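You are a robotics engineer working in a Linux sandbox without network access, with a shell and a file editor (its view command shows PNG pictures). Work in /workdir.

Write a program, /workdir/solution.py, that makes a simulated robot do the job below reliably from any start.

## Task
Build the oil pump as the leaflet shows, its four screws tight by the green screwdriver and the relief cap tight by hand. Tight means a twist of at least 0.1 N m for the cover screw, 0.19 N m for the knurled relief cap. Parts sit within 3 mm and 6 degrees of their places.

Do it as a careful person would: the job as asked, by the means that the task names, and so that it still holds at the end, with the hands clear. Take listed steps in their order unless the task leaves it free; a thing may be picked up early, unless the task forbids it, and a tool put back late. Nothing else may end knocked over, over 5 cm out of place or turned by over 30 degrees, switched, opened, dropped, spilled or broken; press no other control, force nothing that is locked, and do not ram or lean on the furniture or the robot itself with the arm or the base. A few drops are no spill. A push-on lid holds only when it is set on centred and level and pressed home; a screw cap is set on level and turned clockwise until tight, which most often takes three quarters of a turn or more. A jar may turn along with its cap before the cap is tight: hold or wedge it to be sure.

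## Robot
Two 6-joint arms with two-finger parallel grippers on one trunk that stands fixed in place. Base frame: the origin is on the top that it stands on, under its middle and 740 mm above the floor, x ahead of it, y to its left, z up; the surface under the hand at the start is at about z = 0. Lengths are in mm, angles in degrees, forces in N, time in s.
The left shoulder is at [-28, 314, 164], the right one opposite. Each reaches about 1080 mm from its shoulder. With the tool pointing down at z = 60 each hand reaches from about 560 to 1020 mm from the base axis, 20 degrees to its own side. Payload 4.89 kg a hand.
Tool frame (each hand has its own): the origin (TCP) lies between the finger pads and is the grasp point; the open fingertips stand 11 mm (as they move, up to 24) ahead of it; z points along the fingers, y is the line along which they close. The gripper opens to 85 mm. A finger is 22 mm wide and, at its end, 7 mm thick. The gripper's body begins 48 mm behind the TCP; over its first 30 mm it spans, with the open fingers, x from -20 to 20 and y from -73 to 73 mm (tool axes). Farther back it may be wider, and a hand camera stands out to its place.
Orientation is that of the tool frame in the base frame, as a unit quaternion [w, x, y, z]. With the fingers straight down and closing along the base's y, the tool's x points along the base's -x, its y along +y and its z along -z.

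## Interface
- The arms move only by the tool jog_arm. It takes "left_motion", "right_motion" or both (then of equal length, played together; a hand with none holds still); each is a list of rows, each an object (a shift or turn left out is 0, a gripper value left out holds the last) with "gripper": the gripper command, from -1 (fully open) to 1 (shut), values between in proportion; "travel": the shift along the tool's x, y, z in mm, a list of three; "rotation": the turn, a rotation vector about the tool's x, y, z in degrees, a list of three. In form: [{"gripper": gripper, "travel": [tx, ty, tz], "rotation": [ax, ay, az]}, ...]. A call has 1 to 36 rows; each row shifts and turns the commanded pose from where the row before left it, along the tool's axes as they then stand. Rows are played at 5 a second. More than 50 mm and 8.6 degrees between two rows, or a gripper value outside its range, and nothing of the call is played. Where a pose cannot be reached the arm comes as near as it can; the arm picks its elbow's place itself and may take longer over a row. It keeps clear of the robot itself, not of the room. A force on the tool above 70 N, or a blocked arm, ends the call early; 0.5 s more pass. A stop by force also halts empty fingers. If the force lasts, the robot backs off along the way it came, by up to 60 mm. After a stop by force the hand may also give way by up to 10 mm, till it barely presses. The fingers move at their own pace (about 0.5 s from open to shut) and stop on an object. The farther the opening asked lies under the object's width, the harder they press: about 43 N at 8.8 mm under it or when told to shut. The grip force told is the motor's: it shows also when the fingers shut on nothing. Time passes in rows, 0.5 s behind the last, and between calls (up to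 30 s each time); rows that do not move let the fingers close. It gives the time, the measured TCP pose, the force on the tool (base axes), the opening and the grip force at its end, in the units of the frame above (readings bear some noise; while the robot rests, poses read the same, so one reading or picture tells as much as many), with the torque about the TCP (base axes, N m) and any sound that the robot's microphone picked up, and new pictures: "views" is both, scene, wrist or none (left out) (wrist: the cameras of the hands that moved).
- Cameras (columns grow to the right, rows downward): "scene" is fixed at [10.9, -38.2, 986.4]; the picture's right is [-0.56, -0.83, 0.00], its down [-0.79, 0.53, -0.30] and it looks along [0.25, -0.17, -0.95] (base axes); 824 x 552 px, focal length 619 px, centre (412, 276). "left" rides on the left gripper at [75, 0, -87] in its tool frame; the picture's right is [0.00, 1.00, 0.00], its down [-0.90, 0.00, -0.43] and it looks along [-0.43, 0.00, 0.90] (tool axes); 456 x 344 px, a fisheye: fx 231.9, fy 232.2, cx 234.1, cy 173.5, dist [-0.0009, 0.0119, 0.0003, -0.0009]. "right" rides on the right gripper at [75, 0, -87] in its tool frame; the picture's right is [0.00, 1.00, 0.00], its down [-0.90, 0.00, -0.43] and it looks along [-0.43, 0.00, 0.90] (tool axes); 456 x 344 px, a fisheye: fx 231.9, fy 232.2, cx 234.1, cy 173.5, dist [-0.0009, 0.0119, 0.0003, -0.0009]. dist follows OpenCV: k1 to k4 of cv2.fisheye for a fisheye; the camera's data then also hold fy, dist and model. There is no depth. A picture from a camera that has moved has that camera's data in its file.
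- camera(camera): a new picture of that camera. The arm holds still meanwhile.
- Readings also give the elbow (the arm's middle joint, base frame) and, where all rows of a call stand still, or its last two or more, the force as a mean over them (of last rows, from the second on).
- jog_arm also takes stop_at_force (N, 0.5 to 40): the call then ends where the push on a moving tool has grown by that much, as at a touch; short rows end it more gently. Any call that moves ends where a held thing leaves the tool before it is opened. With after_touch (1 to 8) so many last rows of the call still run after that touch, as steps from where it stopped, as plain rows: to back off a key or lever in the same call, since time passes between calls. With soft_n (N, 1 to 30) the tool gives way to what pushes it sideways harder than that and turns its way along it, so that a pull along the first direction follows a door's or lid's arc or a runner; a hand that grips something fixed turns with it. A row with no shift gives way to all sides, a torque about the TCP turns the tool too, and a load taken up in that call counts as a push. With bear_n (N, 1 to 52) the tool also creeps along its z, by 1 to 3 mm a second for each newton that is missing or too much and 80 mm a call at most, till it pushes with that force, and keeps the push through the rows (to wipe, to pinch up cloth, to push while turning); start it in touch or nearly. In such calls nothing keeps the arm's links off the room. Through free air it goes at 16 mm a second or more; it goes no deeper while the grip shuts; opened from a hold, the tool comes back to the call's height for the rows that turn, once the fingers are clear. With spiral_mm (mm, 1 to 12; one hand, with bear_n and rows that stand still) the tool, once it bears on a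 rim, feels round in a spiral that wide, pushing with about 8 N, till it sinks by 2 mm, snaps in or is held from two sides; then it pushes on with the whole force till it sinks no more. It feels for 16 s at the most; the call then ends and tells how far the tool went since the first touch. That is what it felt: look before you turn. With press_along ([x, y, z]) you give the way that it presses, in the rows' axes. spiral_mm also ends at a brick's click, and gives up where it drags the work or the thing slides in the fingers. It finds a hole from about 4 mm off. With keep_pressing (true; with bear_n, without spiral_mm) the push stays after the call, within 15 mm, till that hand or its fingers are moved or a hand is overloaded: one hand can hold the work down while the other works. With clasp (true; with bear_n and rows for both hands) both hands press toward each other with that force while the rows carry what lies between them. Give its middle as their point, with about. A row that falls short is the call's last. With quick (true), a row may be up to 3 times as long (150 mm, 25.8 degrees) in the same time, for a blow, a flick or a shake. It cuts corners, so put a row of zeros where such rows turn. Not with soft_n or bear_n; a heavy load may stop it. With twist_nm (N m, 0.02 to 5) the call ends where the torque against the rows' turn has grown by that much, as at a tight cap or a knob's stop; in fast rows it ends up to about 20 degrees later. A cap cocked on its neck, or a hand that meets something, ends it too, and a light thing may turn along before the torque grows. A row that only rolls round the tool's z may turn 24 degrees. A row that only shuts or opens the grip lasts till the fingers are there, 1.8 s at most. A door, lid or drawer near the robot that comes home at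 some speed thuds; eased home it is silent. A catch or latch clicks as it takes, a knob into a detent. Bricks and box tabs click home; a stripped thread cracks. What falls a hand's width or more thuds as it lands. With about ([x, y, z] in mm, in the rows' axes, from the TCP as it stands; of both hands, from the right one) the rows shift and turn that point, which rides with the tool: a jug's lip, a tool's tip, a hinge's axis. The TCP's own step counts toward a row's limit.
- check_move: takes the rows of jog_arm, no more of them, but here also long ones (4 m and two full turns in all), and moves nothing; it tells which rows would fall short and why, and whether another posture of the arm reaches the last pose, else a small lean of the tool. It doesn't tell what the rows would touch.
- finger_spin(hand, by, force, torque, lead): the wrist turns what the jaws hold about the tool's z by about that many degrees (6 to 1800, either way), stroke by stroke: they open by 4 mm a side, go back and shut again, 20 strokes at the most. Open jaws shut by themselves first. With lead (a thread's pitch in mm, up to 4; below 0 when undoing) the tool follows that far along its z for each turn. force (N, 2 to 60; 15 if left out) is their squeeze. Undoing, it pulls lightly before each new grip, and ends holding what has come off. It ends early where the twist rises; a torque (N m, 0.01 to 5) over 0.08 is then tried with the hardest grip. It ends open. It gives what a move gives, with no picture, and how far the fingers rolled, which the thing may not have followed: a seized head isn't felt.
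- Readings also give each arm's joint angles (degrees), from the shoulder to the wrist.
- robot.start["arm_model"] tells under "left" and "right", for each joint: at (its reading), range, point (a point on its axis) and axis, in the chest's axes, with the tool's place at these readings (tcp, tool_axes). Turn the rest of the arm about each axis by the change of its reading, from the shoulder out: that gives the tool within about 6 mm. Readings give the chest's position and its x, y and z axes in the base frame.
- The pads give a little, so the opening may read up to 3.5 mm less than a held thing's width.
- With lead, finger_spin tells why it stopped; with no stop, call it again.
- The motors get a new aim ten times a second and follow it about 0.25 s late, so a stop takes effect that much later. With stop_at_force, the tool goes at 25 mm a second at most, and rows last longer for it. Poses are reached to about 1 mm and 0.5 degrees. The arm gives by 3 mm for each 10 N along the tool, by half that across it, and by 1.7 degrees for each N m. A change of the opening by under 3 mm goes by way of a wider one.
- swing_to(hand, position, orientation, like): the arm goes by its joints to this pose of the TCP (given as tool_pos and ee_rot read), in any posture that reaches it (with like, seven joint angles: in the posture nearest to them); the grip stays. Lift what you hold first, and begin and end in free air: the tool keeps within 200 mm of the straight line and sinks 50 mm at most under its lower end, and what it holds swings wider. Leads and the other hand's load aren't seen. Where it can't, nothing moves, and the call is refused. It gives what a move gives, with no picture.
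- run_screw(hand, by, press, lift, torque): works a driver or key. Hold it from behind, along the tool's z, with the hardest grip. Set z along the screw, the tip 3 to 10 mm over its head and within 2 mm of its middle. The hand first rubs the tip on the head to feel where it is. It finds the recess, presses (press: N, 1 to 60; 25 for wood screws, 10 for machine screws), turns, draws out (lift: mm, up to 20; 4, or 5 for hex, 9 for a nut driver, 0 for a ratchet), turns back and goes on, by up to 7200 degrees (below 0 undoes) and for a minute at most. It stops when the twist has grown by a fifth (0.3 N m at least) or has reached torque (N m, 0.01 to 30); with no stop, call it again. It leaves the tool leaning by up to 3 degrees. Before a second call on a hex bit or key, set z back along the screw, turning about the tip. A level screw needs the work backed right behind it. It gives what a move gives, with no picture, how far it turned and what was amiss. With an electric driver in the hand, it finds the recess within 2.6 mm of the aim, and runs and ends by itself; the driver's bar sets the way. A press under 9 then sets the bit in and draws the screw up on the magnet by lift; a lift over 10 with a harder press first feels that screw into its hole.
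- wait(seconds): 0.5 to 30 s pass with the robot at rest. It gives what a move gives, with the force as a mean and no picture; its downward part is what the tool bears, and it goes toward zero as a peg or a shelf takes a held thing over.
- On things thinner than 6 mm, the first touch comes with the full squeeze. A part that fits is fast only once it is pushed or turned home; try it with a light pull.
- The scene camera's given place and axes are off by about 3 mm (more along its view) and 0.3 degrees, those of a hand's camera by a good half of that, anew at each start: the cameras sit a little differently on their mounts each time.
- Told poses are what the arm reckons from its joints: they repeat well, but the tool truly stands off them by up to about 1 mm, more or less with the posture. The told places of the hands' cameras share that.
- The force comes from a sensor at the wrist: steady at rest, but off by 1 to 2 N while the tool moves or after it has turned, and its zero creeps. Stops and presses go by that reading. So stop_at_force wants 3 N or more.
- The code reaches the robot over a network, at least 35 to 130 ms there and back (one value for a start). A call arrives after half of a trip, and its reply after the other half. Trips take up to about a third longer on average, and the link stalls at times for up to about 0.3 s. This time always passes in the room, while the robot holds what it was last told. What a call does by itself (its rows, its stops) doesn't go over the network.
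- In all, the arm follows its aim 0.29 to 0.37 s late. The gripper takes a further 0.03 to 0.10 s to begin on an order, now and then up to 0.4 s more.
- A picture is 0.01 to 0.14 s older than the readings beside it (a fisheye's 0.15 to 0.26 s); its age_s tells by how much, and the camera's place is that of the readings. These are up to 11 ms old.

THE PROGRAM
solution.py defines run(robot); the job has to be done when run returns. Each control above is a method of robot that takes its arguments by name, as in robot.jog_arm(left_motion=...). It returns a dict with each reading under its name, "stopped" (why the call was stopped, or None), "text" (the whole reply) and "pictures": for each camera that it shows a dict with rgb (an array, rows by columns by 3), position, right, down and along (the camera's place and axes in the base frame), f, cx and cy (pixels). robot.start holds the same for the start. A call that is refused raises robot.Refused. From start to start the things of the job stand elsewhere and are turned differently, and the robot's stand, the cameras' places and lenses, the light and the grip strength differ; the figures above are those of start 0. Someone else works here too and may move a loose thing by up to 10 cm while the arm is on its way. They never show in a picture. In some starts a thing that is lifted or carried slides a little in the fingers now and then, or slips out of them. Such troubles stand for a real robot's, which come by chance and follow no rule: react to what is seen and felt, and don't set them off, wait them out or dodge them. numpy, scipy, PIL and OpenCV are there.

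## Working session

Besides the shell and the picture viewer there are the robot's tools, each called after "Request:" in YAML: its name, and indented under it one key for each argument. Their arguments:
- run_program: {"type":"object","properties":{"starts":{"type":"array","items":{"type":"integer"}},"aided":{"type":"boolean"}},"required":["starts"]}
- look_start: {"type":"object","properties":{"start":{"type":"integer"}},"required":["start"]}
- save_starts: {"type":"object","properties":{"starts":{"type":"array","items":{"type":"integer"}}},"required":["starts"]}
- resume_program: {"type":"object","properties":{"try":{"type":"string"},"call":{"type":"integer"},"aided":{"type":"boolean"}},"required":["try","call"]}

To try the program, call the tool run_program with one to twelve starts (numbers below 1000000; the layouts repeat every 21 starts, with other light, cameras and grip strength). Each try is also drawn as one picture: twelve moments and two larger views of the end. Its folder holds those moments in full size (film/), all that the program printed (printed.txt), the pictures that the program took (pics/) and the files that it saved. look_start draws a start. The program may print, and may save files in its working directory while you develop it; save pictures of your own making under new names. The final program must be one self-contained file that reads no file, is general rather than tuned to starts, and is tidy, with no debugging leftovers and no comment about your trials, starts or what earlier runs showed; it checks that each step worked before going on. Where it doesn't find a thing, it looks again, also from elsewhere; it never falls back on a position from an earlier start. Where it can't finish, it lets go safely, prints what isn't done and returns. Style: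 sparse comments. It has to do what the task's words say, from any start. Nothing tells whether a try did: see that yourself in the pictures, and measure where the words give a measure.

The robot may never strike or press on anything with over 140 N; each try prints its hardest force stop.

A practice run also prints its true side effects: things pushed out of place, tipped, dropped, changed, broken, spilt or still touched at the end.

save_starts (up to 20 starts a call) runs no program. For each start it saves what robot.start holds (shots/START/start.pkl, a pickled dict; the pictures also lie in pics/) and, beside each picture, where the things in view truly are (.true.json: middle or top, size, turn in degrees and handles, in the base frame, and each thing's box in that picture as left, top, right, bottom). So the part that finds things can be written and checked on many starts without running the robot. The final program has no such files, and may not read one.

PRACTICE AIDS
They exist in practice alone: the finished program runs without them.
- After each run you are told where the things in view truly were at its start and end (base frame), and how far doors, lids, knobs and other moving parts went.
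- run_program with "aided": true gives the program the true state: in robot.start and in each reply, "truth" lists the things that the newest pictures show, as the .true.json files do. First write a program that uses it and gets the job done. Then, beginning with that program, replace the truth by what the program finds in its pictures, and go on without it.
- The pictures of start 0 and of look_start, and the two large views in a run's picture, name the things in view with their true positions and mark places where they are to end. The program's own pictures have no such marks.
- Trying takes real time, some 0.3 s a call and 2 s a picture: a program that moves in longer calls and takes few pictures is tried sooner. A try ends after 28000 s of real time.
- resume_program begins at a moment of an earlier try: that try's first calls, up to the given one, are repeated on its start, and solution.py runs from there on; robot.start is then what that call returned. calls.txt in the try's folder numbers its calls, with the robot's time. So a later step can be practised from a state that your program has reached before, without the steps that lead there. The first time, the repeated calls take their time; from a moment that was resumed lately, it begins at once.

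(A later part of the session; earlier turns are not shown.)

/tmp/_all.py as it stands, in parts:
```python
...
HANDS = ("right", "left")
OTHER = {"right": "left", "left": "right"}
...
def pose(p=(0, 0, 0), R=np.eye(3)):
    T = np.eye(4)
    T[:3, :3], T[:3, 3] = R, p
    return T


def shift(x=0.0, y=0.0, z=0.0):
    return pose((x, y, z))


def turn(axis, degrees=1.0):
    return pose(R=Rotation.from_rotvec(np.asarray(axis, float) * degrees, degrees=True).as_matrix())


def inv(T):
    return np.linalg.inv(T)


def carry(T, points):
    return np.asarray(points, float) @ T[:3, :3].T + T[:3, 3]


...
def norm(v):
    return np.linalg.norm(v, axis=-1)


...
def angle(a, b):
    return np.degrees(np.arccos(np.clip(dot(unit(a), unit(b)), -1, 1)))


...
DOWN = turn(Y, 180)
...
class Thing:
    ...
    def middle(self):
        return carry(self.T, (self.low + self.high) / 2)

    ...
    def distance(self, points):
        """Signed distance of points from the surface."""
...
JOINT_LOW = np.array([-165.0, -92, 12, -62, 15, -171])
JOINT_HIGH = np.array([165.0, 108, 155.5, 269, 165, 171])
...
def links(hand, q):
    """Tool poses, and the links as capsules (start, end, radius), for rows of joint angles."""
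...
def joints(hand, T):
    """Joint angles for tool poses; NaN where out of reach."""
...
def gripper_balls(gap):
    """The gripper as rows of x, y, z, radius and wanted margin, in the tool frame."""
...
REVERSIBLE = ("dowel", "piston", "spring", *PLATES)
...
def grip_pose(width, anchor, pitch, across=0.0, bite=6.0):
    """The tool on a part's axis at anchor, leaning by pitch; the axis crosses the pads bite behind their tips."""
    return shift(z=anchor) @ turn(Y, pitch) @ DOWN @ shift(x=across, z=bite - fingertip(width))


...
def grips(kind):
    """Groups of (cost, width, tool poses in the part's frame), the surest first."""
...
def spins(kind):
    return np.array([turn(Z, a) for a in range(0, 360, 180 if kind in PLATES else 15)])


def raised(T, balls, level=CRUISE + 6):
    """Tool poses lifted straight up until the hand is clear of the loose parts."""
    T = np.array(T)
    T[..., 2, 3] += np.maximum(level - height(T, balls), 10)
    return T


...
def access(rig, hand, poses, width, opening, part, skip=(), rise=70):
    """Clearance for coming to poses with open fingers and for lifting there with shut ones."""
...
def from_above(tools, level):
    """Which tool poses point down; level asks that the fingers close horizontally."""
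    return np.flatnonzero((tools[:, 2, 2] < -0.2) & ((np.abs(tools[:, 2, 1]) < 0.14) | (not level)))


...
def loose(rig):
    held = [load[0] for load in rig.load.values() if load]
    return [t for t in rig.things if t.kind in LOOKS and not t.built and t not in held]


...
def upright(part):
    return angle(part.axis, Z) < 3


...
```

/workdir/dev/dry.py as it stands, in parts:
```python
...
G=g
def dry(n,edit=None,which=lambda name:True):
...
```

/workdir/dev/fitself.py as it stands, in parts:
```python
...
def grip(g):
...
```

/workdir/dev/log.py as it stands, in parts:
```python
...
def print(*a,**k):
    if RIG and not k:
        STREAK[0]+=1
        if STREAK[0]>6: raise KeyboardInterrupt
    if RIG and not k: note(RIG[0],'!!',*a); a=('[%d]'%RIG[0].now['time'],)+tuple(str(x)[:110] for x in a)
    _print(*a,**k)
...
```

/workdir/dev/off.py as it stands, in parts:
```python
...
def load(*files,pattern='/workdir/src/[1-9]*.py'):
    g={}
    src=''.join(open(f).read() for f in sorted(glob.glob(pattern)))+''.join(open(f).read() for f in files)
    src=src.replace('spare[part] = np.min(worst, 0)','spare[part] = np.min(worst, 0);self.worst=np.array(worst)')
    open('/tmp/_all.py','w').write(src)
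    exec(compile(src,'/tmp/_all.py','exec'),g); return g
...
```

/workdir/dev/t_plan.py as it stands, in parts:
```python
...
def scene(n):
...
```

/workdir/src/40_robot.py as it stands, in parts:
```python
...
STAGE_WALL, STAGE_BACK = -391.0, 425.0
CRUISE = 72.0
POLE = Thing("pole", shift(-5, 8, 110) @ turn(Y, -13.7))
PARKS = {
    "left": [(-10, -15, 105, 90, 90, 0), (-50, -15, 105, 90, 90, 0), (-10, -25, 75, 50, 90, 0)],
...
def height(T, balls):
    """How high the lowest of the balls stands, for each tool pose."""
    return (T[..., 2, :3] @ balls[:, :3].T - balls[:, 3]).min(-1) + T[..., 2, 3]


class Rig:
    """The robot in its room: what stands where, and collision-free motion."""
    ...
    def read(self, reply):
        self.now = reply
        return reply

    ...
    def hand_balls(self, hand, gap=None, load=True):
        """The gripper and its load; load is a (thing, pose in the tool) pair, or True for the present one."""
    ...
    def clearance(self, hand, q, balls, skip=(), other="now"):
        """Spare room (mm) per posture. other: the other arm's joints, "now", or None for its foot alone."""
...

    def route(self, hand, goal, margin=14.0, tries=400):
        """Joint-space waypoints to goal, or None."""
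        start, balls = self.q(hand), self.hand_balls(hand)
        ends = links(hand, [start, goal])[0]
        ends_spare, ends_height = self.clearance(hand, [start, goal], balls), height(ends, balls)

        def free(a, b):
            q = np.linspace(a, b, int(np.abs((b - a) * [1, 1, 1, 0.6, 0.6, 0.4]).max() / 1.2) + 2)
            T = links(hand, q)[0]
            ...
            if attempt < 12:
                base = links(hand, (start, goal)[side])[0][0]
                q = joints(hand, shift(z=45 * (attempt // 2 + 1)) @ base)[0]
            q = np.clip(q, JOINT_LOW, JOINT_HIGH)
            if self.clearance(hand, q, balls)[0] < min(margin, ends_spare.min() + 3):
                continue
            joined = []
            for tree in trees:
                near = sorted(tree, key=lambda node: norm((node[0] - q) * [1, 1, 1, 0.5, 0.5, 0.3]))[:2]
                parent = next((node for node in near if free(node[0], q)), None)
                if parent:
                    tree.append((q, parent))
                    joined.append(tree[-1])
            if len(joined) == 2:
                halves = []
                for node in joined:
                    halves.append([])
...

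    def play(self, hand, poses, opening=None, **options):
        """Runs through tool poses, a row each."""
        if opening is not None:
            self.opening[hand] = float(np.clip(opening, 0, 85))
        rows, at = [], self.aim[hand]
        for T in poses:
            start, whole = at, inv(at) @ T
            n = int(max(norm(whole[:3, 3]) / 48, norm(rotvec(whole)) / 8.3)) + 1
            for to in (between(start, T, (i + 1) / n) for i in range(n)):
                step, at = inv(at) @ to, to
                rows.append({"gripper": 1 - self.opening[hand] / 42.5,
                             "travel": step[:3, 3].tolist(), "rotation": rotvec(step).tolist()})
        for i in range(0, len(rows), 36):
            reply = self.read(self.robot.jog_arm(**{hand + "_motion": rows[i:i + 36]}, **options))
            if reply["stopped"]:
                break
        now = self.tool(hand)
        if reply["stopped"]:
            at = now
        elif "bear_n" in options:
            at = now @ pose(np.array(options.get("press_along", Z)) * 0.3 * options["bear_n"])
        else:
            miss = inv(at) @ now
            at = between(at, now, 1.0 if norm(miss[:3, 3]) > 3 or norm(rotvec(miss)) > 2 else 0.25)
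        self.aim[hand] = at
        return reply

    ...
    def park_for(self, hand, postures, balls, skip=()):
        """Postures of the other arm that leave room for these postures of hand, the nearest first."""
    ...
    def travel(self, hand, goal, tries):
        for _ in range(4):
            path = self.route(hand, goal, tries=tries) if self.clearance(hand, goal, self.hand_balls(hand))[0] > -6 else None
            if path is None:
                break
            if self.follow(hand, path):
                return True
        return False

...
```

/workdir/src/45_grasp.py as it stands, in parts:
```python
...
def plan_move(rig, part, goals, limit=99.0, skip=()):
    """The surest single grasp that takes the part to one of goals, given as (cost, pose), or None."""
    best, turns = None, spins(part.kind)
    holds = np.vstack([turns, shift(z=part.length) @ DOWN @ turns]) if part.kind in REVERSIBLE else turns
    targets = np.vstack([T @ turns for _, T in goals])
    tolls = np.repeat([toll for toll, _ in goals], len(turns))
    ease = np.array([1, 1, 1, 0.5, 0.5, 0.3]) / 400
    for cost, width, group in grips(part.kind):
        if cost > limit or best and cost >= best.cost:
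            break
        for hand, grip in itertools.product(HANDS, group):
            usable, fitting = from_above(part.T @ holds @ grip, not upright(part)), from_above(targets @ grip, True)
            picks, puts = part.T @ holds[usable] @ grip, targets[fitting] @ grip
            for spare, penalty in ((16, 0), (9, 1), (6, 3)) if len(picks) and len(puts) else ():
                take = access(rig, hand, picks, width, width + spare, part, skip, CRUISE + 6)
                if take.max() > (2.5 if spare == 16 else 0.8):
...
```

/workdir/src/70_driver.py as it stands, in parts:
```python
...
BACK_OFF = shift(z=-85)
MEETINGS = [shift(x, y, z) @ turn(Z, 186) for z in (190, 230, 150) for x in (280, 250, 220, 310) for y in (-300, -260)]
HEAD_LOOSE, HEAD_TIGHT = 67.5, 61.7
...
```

```bash
cd /workdir; sed -i 's/for z in (190, 230, 150) for x/for z in (190, 230) for x/' src/70_driver.py
cat > /tmp/dbg3.py <<'E'
import sys;sys.path.insert(0,'/workdir/dev')
from dry import *
ot=Rig.travel;cnt=[0]
def tr(s,h,goal,tries):
    ok=ot(s,h,goal,tries)
    if not ok:
        s.clearance(h,goal,s.hand_balls(h));w=s.worst.ravel().copy() if np.isfinite(goal).all() else None;s.clearance(h,s.q(h),s.hand_balls(h))
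        print('TRAVEL fail',h,s.q(h),'->',goal,'other',s.q(OTHER[h]),'\n  goal',w,'start',s.worst.ravel())
    return ok
Rig.travel=tr
og=Rig.go
def go(s,h,T,then=(),skip=()):
    try: return og(s,h,T,then,skip)
    except Setback:
        q=joints(h,np.array([T,*then]));s.clearance(h,q,s.hand_balls(h),skip,None)
        print('GO fail',h,sys._getframe(1).f_code.co_name,carry(inv(s.station),T[:3,3]),q,'\n',s.worst.T,'parks',len(list(s.park_for(h,q,s.hand_balls(h),skip))),s.load[h] and s.load[h][0].kind)
        cnt[0]+=1
        if cnt[0]>2: sys.exit()
        raise
Rig.go=go
tk=G['take']
def t2(rig,m):
    print('take',m.part.kind,carry(inv(rig.station),m.part.middle),int(angle(m.part.axis,Z)),m.hand,'%.1f'%m.cost,m.width,int(angle(m.grip[:3,2],-Z)),m.goal is not None and (carry(inv(rig.station),m.goal[:3,3]),int(angle(m.goal[:3,2],Z))));tk(rig,m)
G['take']=t2
dry(int(sys.argv[1]))
E
export OMP_NUM_THREADS=1; python3 /tmp/dbg3.py 18 > /tmp/d1.txt 2>&1 &  python3 /tmp/dbg3.py 19 > /tmp/d2.txt 2>&1; wait; cut -c1-300 /tmp/d1.txt /tmp/d2.txt
```

```text
take dowel [ -40.2 -172.8   24. ] 0 right 1.9 8 11 (array([ 0. , 45. , 16.5]), 0)
take dowel [ -40.5 -210.9   24. ] 0 right 2.0 8 11 (array([  0. , -45. ,  16.5]), 0)
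take housing [146.  276.5   9. ] 0 left 1.7 58 0 (array([ 0.,  0., 28.]), 0)
take drive [-197.2  178.    33.5] 0 left 0.9 12 0 (array([ 0. , 16. , 17.5]), 0)
TRAVEL fail right [-15. -20.  55.  35.  90.   0.] -> [-90. -20.  55.  35.  90.   0.] other [ 68.7  62.2  30.8  93.   90.  -21.3] 
  goal [ 169.5   91.9   64.3  286.4  216.7 -102.7  -86. ] start [346.7  34.   64.3 286.4 268.3  47.9  29.8]
TRAVEL fail right [-90. -20.  55.  35.  90.  -0.] -> [-15. -20.  55.  35.  90.   0.] other [ 79.2  28.4  83.6 112.   90.  -55.8] 
  goal [ 346.7   91.9   64.3  286.4  268.3 -112.3  -99.9] start [169.5  91.9  64.3 286.4 216.7  20.2  27.4]
TRAVEL fail left [ 79.2  28.4  83.6 112.   90.  -55.8] -> [-10. -15. 105.  90.  90.   0.] other [-90. -20.  55.  35.  90.  -0.] 
  goal [155.4  18.7  82.6 269.  275.1 387.1  90. ] start [ 78.   91.9  68.  282.8 170.7  20.2  90. ]
TRAVEL fail left [ 79.2  28.4  83.6 112.   90.  -55.8] -> [-10. -25.  75.  50.  90.   0.] other [-90. -20.  55.  35.  90.  -0.] 
  goal [314.3  18.7  80.  284.4 256.9 393.7  90. ] start [ 78.   91.9  68.  282.8 170.7  20.2  90. ]
TRAVEL fail right [-90. -20.  55.  35.  90.  -0.] -> [-15. -20.  55.  35.  90.   0.] other [ 79.2  28.4  83.6 112.   90.  -55.8] 
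  goal [ 346.7   91.9   64.3  286.4  268.3 -112.3  -99.9] start [169.5  91.9  64.3 286.4 216.7  20.2  27.4]
TRAVEL fail right [-90. -20.  55.  35.  90.  -0.] -> [  0. -20.  55.  35.  90.   0.] other [ 79.2  28.4  83.6 112.   90.  -55.8] 
  goal [376.5  91.9  64.3 286.4 305.  -76.7 -87.7] start [169.5  91.9  64.3 286.4 216.7  20.2  27.4]
take idler [-100.9  288.4   25.5] 0 left 2.1 12 12 (array([  0. , -16. ,  17.5]), 0)
take cover [136.6  61.5   6. ] 0 left 1.6 58 0 (array([ 0.,  0., 46.]), 0)
take bush [64.4 77.4 10. ] 0 left 1.3 25 0 (array([ 0., 16., 47.]), 0)
take bush [  2.8 293.   10. ] 0 right 5.0 25 23 (array([  0., -16.,  47.]), 0)
take screw [  75.2 -260.3   20. ] 0 right 3.3 11 11 (array([20., 43., 33.]), 0)
take screw [  20.1 -172.9   23.5] 0 right 3.4 11 11 (array([-20., -43.,  33.]), 0)
TRAVEL fail left [66.4 53.8 45.3 99.  90.   6.4] -> [-10. -25.  75.  50.  90.   0.] other [-15. -22.  95.  73.  90.   0.] 
  goal [314.3  18.7  80.  284.4 256.9 327.2  90. ] start [ 17.   91.9  82.6 282.1 162.4  21.5  50.1]
TRAVEL fail left [-10. -25.  75.  50.  90.  -0.] -> [ 69.9  66.9  22.1  95.6  85.4 145.2] other [-15. -22.  95.  73.  90.  -0.] 
  goal [ 16.   24.7  88.  282.1 126.   27.6  26.2] start [314.3  18.7  80.  284.4 256.9 327.2  90. ]
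take screw [-153.3 -293.3   20. ] 0 right 3.6 11 11 (array([-20.,  43.,  33.]), 0)
TRAVEL fail right [-15. -20.  55.  35.  90.  -0.] -> [-118.2  -17.7  140.8  114.9   81.3   46.2] other [-10. -25.  75.  50.  90.  -0.] 
  goal [ 21.9  20.   92.7 138.8 279.3 455.9  90. ] start [346.7  91.9  64.3 286.4 268.3 332.1  90. ]
TRAVEL fail right [-15. -20.  55.  35.  90.  -0.] -> [-118.2  -17.7  140.8  114.9   81.3   46.2] other [-10. -15. 105.  90.  90.  -0.] 
  goal [ 21.9  20.   92.7 138.8 279.3 444.2  90. ] start [346.7  91.9  64.3 286.4 268.3 342.   90. ]
GO fail right take [-164.1 -296.2  103.5] [[-118.2  -17.7  140.8  114.9   81.3   46.2]
 [-118.2  -16.1  142.1  117.8   81.3   46.2]
 [-117.1  -11.4  145.6  126.1   81.1   47.2]] 
 [[ 21.9  20.   92.7 138.8 279.3 680.7]
 [ 21.9  20.   92.7 131.6 284.8 689.4]
 [ 23.8  21.8  92.8 111.9 300.7 688.8]] parks 3 None
setback: no free way
take screw [ -19.3 -343.9   20. ] 0 right 3.7 11 12 (array([-20.,  43.,  33.]), 0)
take screw [-153.3 -293.3   20. ] 0 right 5.3 11 0 (array([ 20., -43.,  33.]), 0)
TRAVEL fail right [ -0. -20.  55.  35.  90.  -0.] -> [-108.6  -19.5  143.7  124.2   90.   -93.6] other [-10. -25.  75.  50.  90.   0.] 
  goal [ 28.6  26.1  82.6 122.6 252.5 427.6  90. ] start [376.5  91.9  64.3 286.4 305.  362.3  90. ]
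TRAVEL fail right [ -0. -20.  55.  35.  90.  -0.] -> [-108.6  -19.5  143.7  124.2   90.   -93.6] other [-10. -15. 105.  90.  90.  -0.] 
  goal [ 28.6  26.1  82.6 122.6 252.5 416.5  90. ] start [376.5  91.9  64.3 286.4 305.  368.1  90. ]
GO fail right take [-153.3 -293.3  102.1] [[-108.6  -19.5  143.7  124.2   90.   -93.6]
 [-108.6  -18.1  144.8  126.7   90.   -93.6]
 [-108.6  -12.5  148.1  135.6   90.   -93.6]] 
 [[ 28.6  26.1  82.6 122.6 252.5 655.5]
 [ 28.6  26.1  82.6 116.6 258.6 664.9]
 [ 28.6  26.1  82.6  97.4 285.  683.8]] parks 3 None
setback: no free way
take screw [-153.3 -293.3   20. ] 0 right 7.9 11 0 (array([ 20., -43.,  33.]), 0)
TRAVEL fail right [ -0. -20.  55.  35.  90.  -0.] -> [-108.6  -19.5  143.7  124.2   90.   -18.6] other [-10. -15. 105.  90.  90.  -0.] 
  goal [ 38.2  26.1  80.7 122.6 252.5 416.5  90. ] start [376.5  91.9  64.3 286.4 305.  368.1  90. ]
TRAVEL fail right [ -0. -20.  55.  35.  90.  -0.] -> [-108.6  -19.5  143.7  124.2   90.   -18.6] other [-10. -15. 105.  90.  90.  -0.] 
  goal [ 38.2  26.1  80.7 122.6 252.5 416.5  90. ] start [376.5  91.9  64.3 286.4 305.  368.1  90. ]
TRAVEL fail right [ -0. -20.  55.  35.  90.  -0.] -> [-108.6  -19.5  143.7  124.2   90.   -18.6] other [-10. -25.  75.  50.  90.  -0.] 
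  goal [ 38.2  26.1  80.7 122.6 252.5 427.6  90. ] start [376.5  91.9  64.3 286.4 305.  362.3  90. ]
GO fail right take [-153.3 -293.3  102.1] [[-108.6  -19.5  143.7  124.2   90.   -18.6]
 [-108.6  -18.1  144.8  126.7   90.   -18.6]
 [-108.6  -12.5  148.1  135.6   90.   -18.6]] 
 [[ 38.7  26.1  80.7 122.6 252.5 655.5]
 [ 38.7  26.1  80.7 116.6 258.6 664.9]
 [ 32.1  26.1  80.7  97.4 285.  683.8]] parks 3 None
take dowel [ -39.6 -172.7   24.3] 0 left 0.9 8 0 (array([ 0. , 45. , 16.5]), 0)
take dowel [ -39.5 -210.8   24.3] 0 left 0.9 8 0 (array([  0. , -45. ,  16.5]), 0)
take housing [104.4  89.1   9. ] 0 right 1.3 58 0 (array([ 0.,  0., 28.]), 0)
take drive [ 18.6 272.4  33.5] 0 right 0.5 12 0 (array([ 0. , 16. , 17.5]), 0)
take bush [-152.4  231.4   10. ] 0 right 1.6 25 0 (array([-190.,  140.,    0.]), 0)
take bush [-190.  140.   10.] 0 right 1.6 25 0 (array([-190.,  240.,    0.]), 0)
take bush [-190.  240.   10.] 0 right 1.6 25 0 (array([-190.,  140.,    0.]), 0)
take bush [-190.  140.   10.] 0 right 1.6 25 0 (array([-190.,  240.,    0.]), 0)
take bush [-190.  240.   10.] 0 right 1.6 25 0 (array([-190.,  140.,    0.]), 0)
take bush [-190.  140.   10.] 0 right 1.6 25 0 (array([-190.,  240.,    0.]), 0)
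take cover [-124.1   59.6    6. ] 0 right 1.4 58 0 (array([ 0.,  0., 46.]), 0)
take bush [142.1 195.8  10. ] 0 right 1.0 25 0 (array([ 0., 16., 47.]), 0)
take bush [-190.  240.   10.] 0 right 1.2 25 0 (array([  0., -16.,  47.]), 0)
take screw [ 72.1 -99.3  20. ] 0 right 0.9 11 0 (array([20., 43., 28.]), 0)
take screw [  56.4 -165.4   20. ] 0 right 1.0 11 0 (array([-20., -43.,  28.]), 0)
take screw [  96.4 -287.4   20. ] 0 right 3.3 11 12 (array([-20.,  43.,  33.]), 0)
take screw [ -76.7 -334.    20. ] 0 left 4.8 11 24 (array([ 20., -43.,  33.]), 0)
TRAVEL fail left [-10. -15. 105.  90.  90.  -0.] -> [ 67.6  58.4  45.5 123.5  75.7 -34.9] other [ 15. -22.  95.  73.  90.  -0.] 
  goal [ 40.9  53.9  97.3 283.7 149.7  31.1  26.4] start [205.4  91.9  82.6 269.  275.1 377.2  90. ]
UNREACHABLE left [197.4  19.  273.4] [np.float64(65.2108030105966), np.float64(13.11830581229242), np.float64(0.0), np.float64(86.51299318230022), np.float64(66.99194620837275), np.float64(110.25488295740206), np.float64(-165.31610755561817)]
take driver [ 165.6 -215.7   14.1] 86 right 0.0 33 90 False
take piston [ -36.4 -354.2   11. ] 0 left 5.1 14 24 (array([  0. , -92. ,  47.5]), 0)
TRAVEL fail left [-10. -15. 105.  90.  90.  -0.] -> [ 67.5  62.6  38.2 123.1  81.  -20.7] other [  0. -22.  95.  73.  90.  -0.] 
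  goal [ 39.4  48.6  92.9 283.7 146.5  61.1  49.3 522.9] start [205.4  91.9  82.6 269.  275.1 368.1  90.  560.1]
take spring [-137.2  -71.5   13. ] 0 left 1.0 13 0 (array([  0., -92.,  44.]), 0)
take cap [ 86.5 -50.4  19. ] 0 right 0.7 32 0 (array([  0. , -92. ,  44.5]), 0)
19 cpu 53 sim 906 calls 547 ['FAILED fit the idler at (0, -16)', 'screw(0) r c3.3 w11 p12->0', 'screw(0) l c4.8 w11 p24->0', 'piston(0) l c5.1 w14 p24->0']
```

```bash
cd /workdir; python3 - <<'E'
s=open('src/40_robot.py').read()
a=s.index('    def route(');b=s.index('    def play(')
new='''    def route(self, hand, goal, tries, margin=14.0):
        """Joint-space waypoints to goal, found by growing a tree from either end, or None."""
        start, balls = self.q(hand), self.hand_balls(hand)
        ends = links(hand, [start, goal])[0]
        ends_spare, ends_height = self.clearance(hand, [start, goal], balls), height(ends, balls)

        def advance(a, b):
            q = np.linspace(a, b, int(np.abs((b - a) * SWEEP).max() / 1.2) + 2)
            T = links(hand, q)[0]
            away = norm(T[:, None, :3, 3] - ends[:, :3, 3])
            free = height(T, balls) >= np.minimum(CRUISE, (ends_height - 3 + 0.2 * away).min(1))
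            need = np.minimum(margin, (np.minimum(ends_spare, margin) - 1.5 + 0.06 * away).min(1))
            for part in np.array_split(np.arange(len(q)), len(q) // 16 + 1):
                free[part] &= self.clearance(hand, q[part], balls) >= need[part]
                if not free[part].all():
                    return q[max(free.argmin() - 3, 0)]
            return b

        def grow(tree, q):
            node = min(tree, key=lambda way: norm((way[-1] - q) * SWEEP))
            end = advance(node[-1], q)
            if end is q or norm(end - node[-1]) > 3:
                node = node + [end]
                tree.append(node)
            return node

        if advance(start, goal) is goal:
            return [start, goal]
        trees = [[[start]], [[goal]]]
        for attempt in range(tries):
            side = attempt % 2
            stray = min(0.25 + attempt / 60, 2.0) * self.random.normal(0, [25, 14, 18, 15, 14, 40])
            stray[3] += stray[1] + stray[2]
            q = np.clip(start + self.random.random() * (goal - start) + stray, JOINT_LOW, JOINT_HIGH)
            if attempt < 14:
                q = joints(hand, shift(z=60 * (attempt // 2 + 1)) @ ends[side])[0]
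            if np.isfinite(q).all():
                half = grow(trees[side], q)
                rest = grow(trees[1 - side], half[-1])
                if rest[-1] is half[-1]:
                    path = (half + rest[-2::-1])[::1 - 2 * side]
                    for i in itertools.takewhile(lambda i: i < len(path) - 2, itertools.count()):
                        far = (k for k in range(len(path) - 1, i + 1, -1) if advance(path[i], path[k]) is path[k])
                        del path[i + 1:next(far, i + 1)]
                    return path
        return None

'''
s=s[:a]+new+s[b:]
s=s.replace("CRUISE = 72.0\n","CRUISE = 72.0\nSWEEP = np.array([1, 1, 1, 0.55, 0.55, 0.35])\n").replace("self.route(hand, goal, tries=tries)","self.route(hand, goal, tries)")
open('src/40_robot.py','w').write(s)
import glob
for f in glob.glob('src/*.py'):
    s=open(f).read()
    s=s.replace("    ease = np.array([1, 1, 1, 0.5, 0.5, 0.3]) / 400\n","    ease = SWEEP / 400\n").replace("[1, 1, 1, 0.5, 0.5, 0.3]","SWEEP")
    open(f,'w').write(s)
E
grep -n "SWEEP" src/*.py | cut -c1-170
cat > /tmp/dbg4.py <<'E'
import sys;sys.path.insert(0,'/workdir/dev')
from dry import *
n=int(sys.argv[1]);kind=sys.argv[2]
r=scene(n)
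part=[t for t in loose(r) if t.kind==kind][0]
print(part.middle,part.axis,[(t.kind,t.middle.round()) for t in r.things if t.distance(part.middle)<110])
turns=spins(kind)
holds = np.vstack([turns, shift(z=part.length) @ DOWN @ turns]) if part.kind in REVERSIBLE else turns
res=[]
for cost,width,group in grips(kind):
  for h in HANDS:
    for grip in group:
        u=from_above(part.T@holds@grip,not upright(part))
        if not len(u): continue
        P=part.T@holds[u]@grip
        shut,wide=gripper_balls(width),gripper_balls(width+6);back=P@shift(z=-35)
        for i in range(len(P)):
            w=[];txt=''
            for nm,(ps,b) in dict(at=(P,wide),shut=(P,shut),back=(back,wide),high=(raised(back,wide),wide),up=(shift(z=78)@P,shut)).items():
                q=joints(h,ps[i]);c=r.clearance(h,q,b,[part],None)[0]
                if c==-99: w.append((-99,nm,'ik'));continue
                travel=(np.minimum(q - JOINT_LOW, JOINT_HIGH - q) * [1, 1, 3, 1, 1, 0.5]).min()-2
                w.append((min(c,travel),nm,r.worst.ravel().round(),'trav %d'%travel,q[0].round()))
            res.append((min(w,key=lambda x:x[0]),h,cost,width,int(angle(grip[:3,2],-Z)),int(angle(P[i][:3,2],-Z))))
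for h in HANDS:
  for x in sorted([x for x in res if x[1]==h],key=lambda x:-x[0][0])[:5]: print(x)
E
export OMP_NUM_THREADS=1; (python3 /tmp/dbg4.py 19 idler;  python3 /tmp/dbg4.py 12 piston) > /tmp/d1.txt 2>&1 &  python3 /tmp/dbg4.py 12 idler > /tmp/d2.txt 2>&1; wait; cut -c1-300 /tmp/d1.txt /tmp/d2.txt | sed 's/np.float64//g; s/array//g'
```

```text
src/40_robot.py:7:SWEEP = np.array([1, 1, 1, 0.55, 0.55, 0.35])
src/40_robot.py:125:            q = np.linspace(a, b, int(np.abs((b - a) * SWEEP).max() / 1.2) + 2)
src/40_robot.py:137:            node = min(tree, key=lambda way: norm((way[-1] - q) * SWEEP))
src/45_grasp.py:115:    ease = SWEEP / 400
src/55_look.py:41:                travel = norm((q[i] - rig.q(hand)) * SWEEP)
src/65_fit.py:82:        cost = norm((joints(hand, tools) - rig.q(hand)) * SWEEP) - 5 * np.minimum(spare, 8)
[176.4   2.6  18. ] [-0.9  0.  -0.5] [('gear rack', ([290.,  -7.,   8.])), ('cover', ([ 176., -127.,    6.])), ('idler', ([176.,   3.,  18.])), ('bush', ([148.,  44.,  10.]))]
(((-9.080663540260707), 'at', ([ -9.,   6.,  43., 170., 254., 251.]), 'trav 30', ([  74.,   16.,  135.,  159.,  122., -105.])), 'right', 16.133333333333333, 37, 88, 32)
(((-12.281072721268131), 'at', ([-12.,   1.,  43., 169., 249., 250.]), 'trav 31', ([  74.,   17.,  135.,  160.,  122., -105.])), 'right', 14.333333333333332, 37, 88, 32)
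(((-14.158897758429973), 'at', ([-14.,  -0.,  43., 170., 251., 250.]), 'trav 31', ([  74.,   16.,  135.,  159.,  122., -105.])), 'right', 15.833333333333332, 37, 88, 32)
(((-15.417533115669116), 'at', ([-15.,  -2.,  43., 170., 250., 249.]), 'trav 31', ([  75.,   17.,  135.,  159.,  122., -104.])), 'right', (15.908058961282519), 37, 88, 32)
(((-30.31235097503584), 'back', ([-30.,  -6.,  43., 177., 277., 251.]), 'trav 41', ([ 76.,  11., 133., 151., 122.,  78.])), 'right', 16.133333333333333, 37, 87, 32)
(((-9.080663540260826), 'at', ([ -9.,   6.,  45., 155., 244., 260.]), 'trav 26', ([  73.,   15.,  138.,  165.,  120., -113.])), 'left', 16.133333333333333, 37, 88, 32)
(((-12.281072721268032), 'at', ([-12.,   1.,  45., 154., 239., 259.]), 'trav 27', ([  73.,   16.,  138.,  166.,  120., -113.])), 'left', 14.333333333333332, 37, 88, 32)
(((-14.158897758430243), 'at', ([-14.,  -0.,  44., 155., 241., 260.]), 'trav 27', ([  74.,   16.,  138.,  166.,  120., -113.])), 'left', 15.833333333333332, 37, 88, 32)
(((-15.417533115669315), 'at', ([-15.,  -2.,  44., 155., 240., 259.]), 'trav 27', ([  74.,   16.,  138.,  166.,  120., -112.])), 'left', (15.908058961282519), 37, 88, 32)
(((-30.312350975035713), 'back', ([-30.,  -6.,  44., 161., 270., 263.]), 'trav 42', ([ 76.,  10., 136., 157., 121.,  70.])), 'left', 16.133333333333333, 37, 87, 32)
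[  98.8 -732.3   11. ] [0. 0. 1.] [('piston', ([  99., -732.,   11.]))]
(((1.2433695870257395), 'at', ([  2.,  29.,  11.,  62., 574., 618.]), 'trav 1', ([ -65.,   34.,  154.,  197.,  150., -100.])), 'right', 6.8, 14, 59, 60)
(((0.7798079923553025), 'shut', ([  1.,  30.,  11.,  62., 579., 619.]), 'trav 1', ([ -66.,   35.,  154.,  199.,  150., -101.])), 'right', 11.5, 14, 59, 60)
(((0.5933352964332244), 'at', ([  7.,  34.,  11.,  61., 569., 619.]), 'trav 0', ([ -66.,   33.,  155.,  197.,  150., -101.])), 'right', 6.5, 14, 59, 60)
(((0.5538468022729148), 'at', ([  1.,  27.,  74., 117., 375., 705.]), 'trav 9', ([-154.,   16.,  145.,   98.,   52.,   18.])), 'right', 7.25, 14, 68, 69)
(((0.5204683030112278), 'at', ([  5.,  34.,  11.,  61., 575., 621.]), 'trav 0', ([ -66.,   34.,  155.,  199.,  149., -102.])), 'right', 5.0, 14, 59, 60)
((-99, 'at', 'ik'), 'left', 0.0, 14, 0, 0)
((-99, 'at', 'ik'), 'left', 0.0, 14, 0, 0)
((-99, 'at', 'ik'), 'left', 0.0, 14, 0, 0)
((-99, 'at', 'ik'), 'left', 0.0, 14, 0, 0)
((-99, 'at', 'ik'), 'left', 0.0, 14, 0, 0)
[ 198.9 -473.6   18. ] [-0.9  0.1 -0.5] [('base', ([ 294., -410.,   26.])), ('pin rack', ([ 290., -617.,   11.])), ('dowel', ([ 260., -560.,   24.])), ('idler', ([ 199., -474.,   18.])), ('screw', ([ 192., -501.,   20.]))]
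((-99, 'at', 'ik'), 'right', 4.0, 12, 47, 72)
((-99, 'at', 'ik'), 'right', 4.0, 12, 48, 72)
((-99, 'at', 'ik'), 'right', 5.0, 12, 59, 60)
((-99, 'at', 'ik'), 'right', 5.0, 12, 59, 60)
((-99, 'at', 'ik'), 'right', 5.5, 12, 47, 72)
(((-82.60583081506249), 'at', ([ -4., -52.,  43., 283.,  54., -83.]), 'trav 29', ([  81.,   67.,   37.,  114.,  121., -108.])), 'left', 16.133333333333333, 37, 88, 32)
(((-85.24521940691261), 'at', ([ -5., -54.,  43., 283.,  52., -85.]), 'trav 29', ([  81.,   67.,   38.,  114.,  121., -107.])), 'left', 15.833333333333332, 37, 88, 32)
(((-85.98886660389888), 'at', ([ -4., -55.,  43., 283.,  51., -86.]), 'trav 29', ([  81.,   67.,   38.,  114.,  121., -107.])), 'left', (15.908058961282519), 37, 88, 32)
(((-88.14500608959754), 'at', ([ -5., -53.,  43., 283.,  52., -88.]), 'trav 29', ([  81.,   68.,   38.,  114.,  121., -107.])), 'left', 14.333333333333332, 37, 88, 32)
(((-92.96776636879429), 'at', ([ -4., -52.,  43., 283.,  54., -93.]), 'trav 38', ([ 81.,  67.,  37., 114., 121.,  72.])), 'left', 16.133333333333333, 37, 87, 32)
```

```bash
cd /workdir; cat > /tmp/dbg5.py <<'E'
import sys;sys.path.insert(0,'/workdir/dev')
from dry import *
r=scene(12);part=[t for t in loose(r) if t.kind=='piston'][0]
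part.T=pose(part.T[:3,3])
yaws=np.arange(0,360,3)
for side in (0,6,-6,12,-12):
  out=[]
  for lean in [s*l for l in (0,4,8,12,18,24,30,36,42,48,54,60,65,70,77) for s in(1,-1)]:
    s,c=np.sin(np.radians(abs(lean))),np.cos(np.radians(lean))
    G_=grip_pose(14,min(12+6*c+11*s,max(17,12+6*c**4)),lean,0,2.5)
    P=np.array([part.T@turn(Z,a)@shift(z=15)@turn(X,side)@shift(z=-15)@G_ for a in yaws])
    sp=access(r,'right',P,14,20,part,(),78)
    k=sp.argmax();out.append((round(sp[k],1),lean,int(yaws[k]),int((sp>0.8).sum()),joints('right',P[k])[0].round()))
  print(side,*sorted(out,key=lambda o:-o[0])[:5],sep='\n   ')
E
export OMP_NUM_THREADS=1; python3 /tmp/dbg5.py | sed 's/np.float64//g; s/array//g'
```

```text
0
   ((6.3), 54, 24, 4, ([-68.,  22., 153., 178., 144., -94.]))
   ((4.3), 48, 24, 3, ([-72.,  17., 153., 177., 138., -98.]))
   ((4.2), 65, 162, 3, ([-155.,   11.,  148.,  103.,   51.,   22.]))
   ((3.6), 60, 159, 4, ([-155.,    5.,  152.,  107.,   51.,   28.]))
   ((2.7), 42, 24, 1, ([ -76.,   12.,  154.,  175.,  131., -103.]))
6
   ((5.8), 48, 27, 4, ([ -71.,   17.,  152.,  172.,  138., -103.]))
   ((5.6), 54, 27, 5, ([-68.,  22., 152., 175., 144., -99.]))
   ((5.1), 60, 30, 5, ([ -65.,   29.,  153.,  186.,  150., -101.]))
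   ((4.4), 65, 30, 4, ([-63.,  34., 152., 188., 155., -98.]))
   ((3.8), 42, 30, 2, ([ -75.,   12.,  154.,  174.,  132., -111.]))
-6
   ((5.3), 48, 18, 3, ([-71.,  17., 153., 176., 138., -89.]))
   ((4.7), 54, 156, 2, ([-152.,    1.,  152.,  110.,   53.,   40.]))
   ((4.0), 65, 159, 2, ([-155.,   11.,  149.,  103.,   51.,   28.]))
   ((3.9), 60, 156, 3, ([-155.,    6.,  151.,  107.,   51.,   34.]))
   ((3.8), -42, 210, 2, ([-75.,  12., 154., 174., 132.,  69.]))
12
   ((4.4), 48, 30, 4, ([ -71.,   16.,  151.,  167.,  139., -106.]))
   ((4.4), -48, 330, 1, ([-149.,   -3.,  153.,  114.,   54., -126.]))
   ((3.9), 54, 168, 7, ([-153.,    1.,  153.,  110.,   53.,   18.]))
   ((3.6), 42, 36, 2, ([ -75.,   13.,  153.,  173.,  133., -118.]))
   ((3.5), 60, 33, 6, ([ -65.,   29.,  153.,  184.,  151., -106.]))
-12
   ((4.7), -42, 216, 2, ([-75.,  13., 153., 173., 133.,  62.]))
   ((4.4), 48, 150, 1, ([-149.,   -3.,  153.,  114.,   54.,   54.]))
   ((4.2), -30, 222, 2, ([-83.,   4., 153., 167., 121.,  50.]))
   ((3.9), -18, 234, 4, ([-91.,  -2., 153., 159., 110.,  32.]))
   ((3.9), 54, 153, 2, ([-151.,    2.,  151.,  109.,   53.,   47.]))
```

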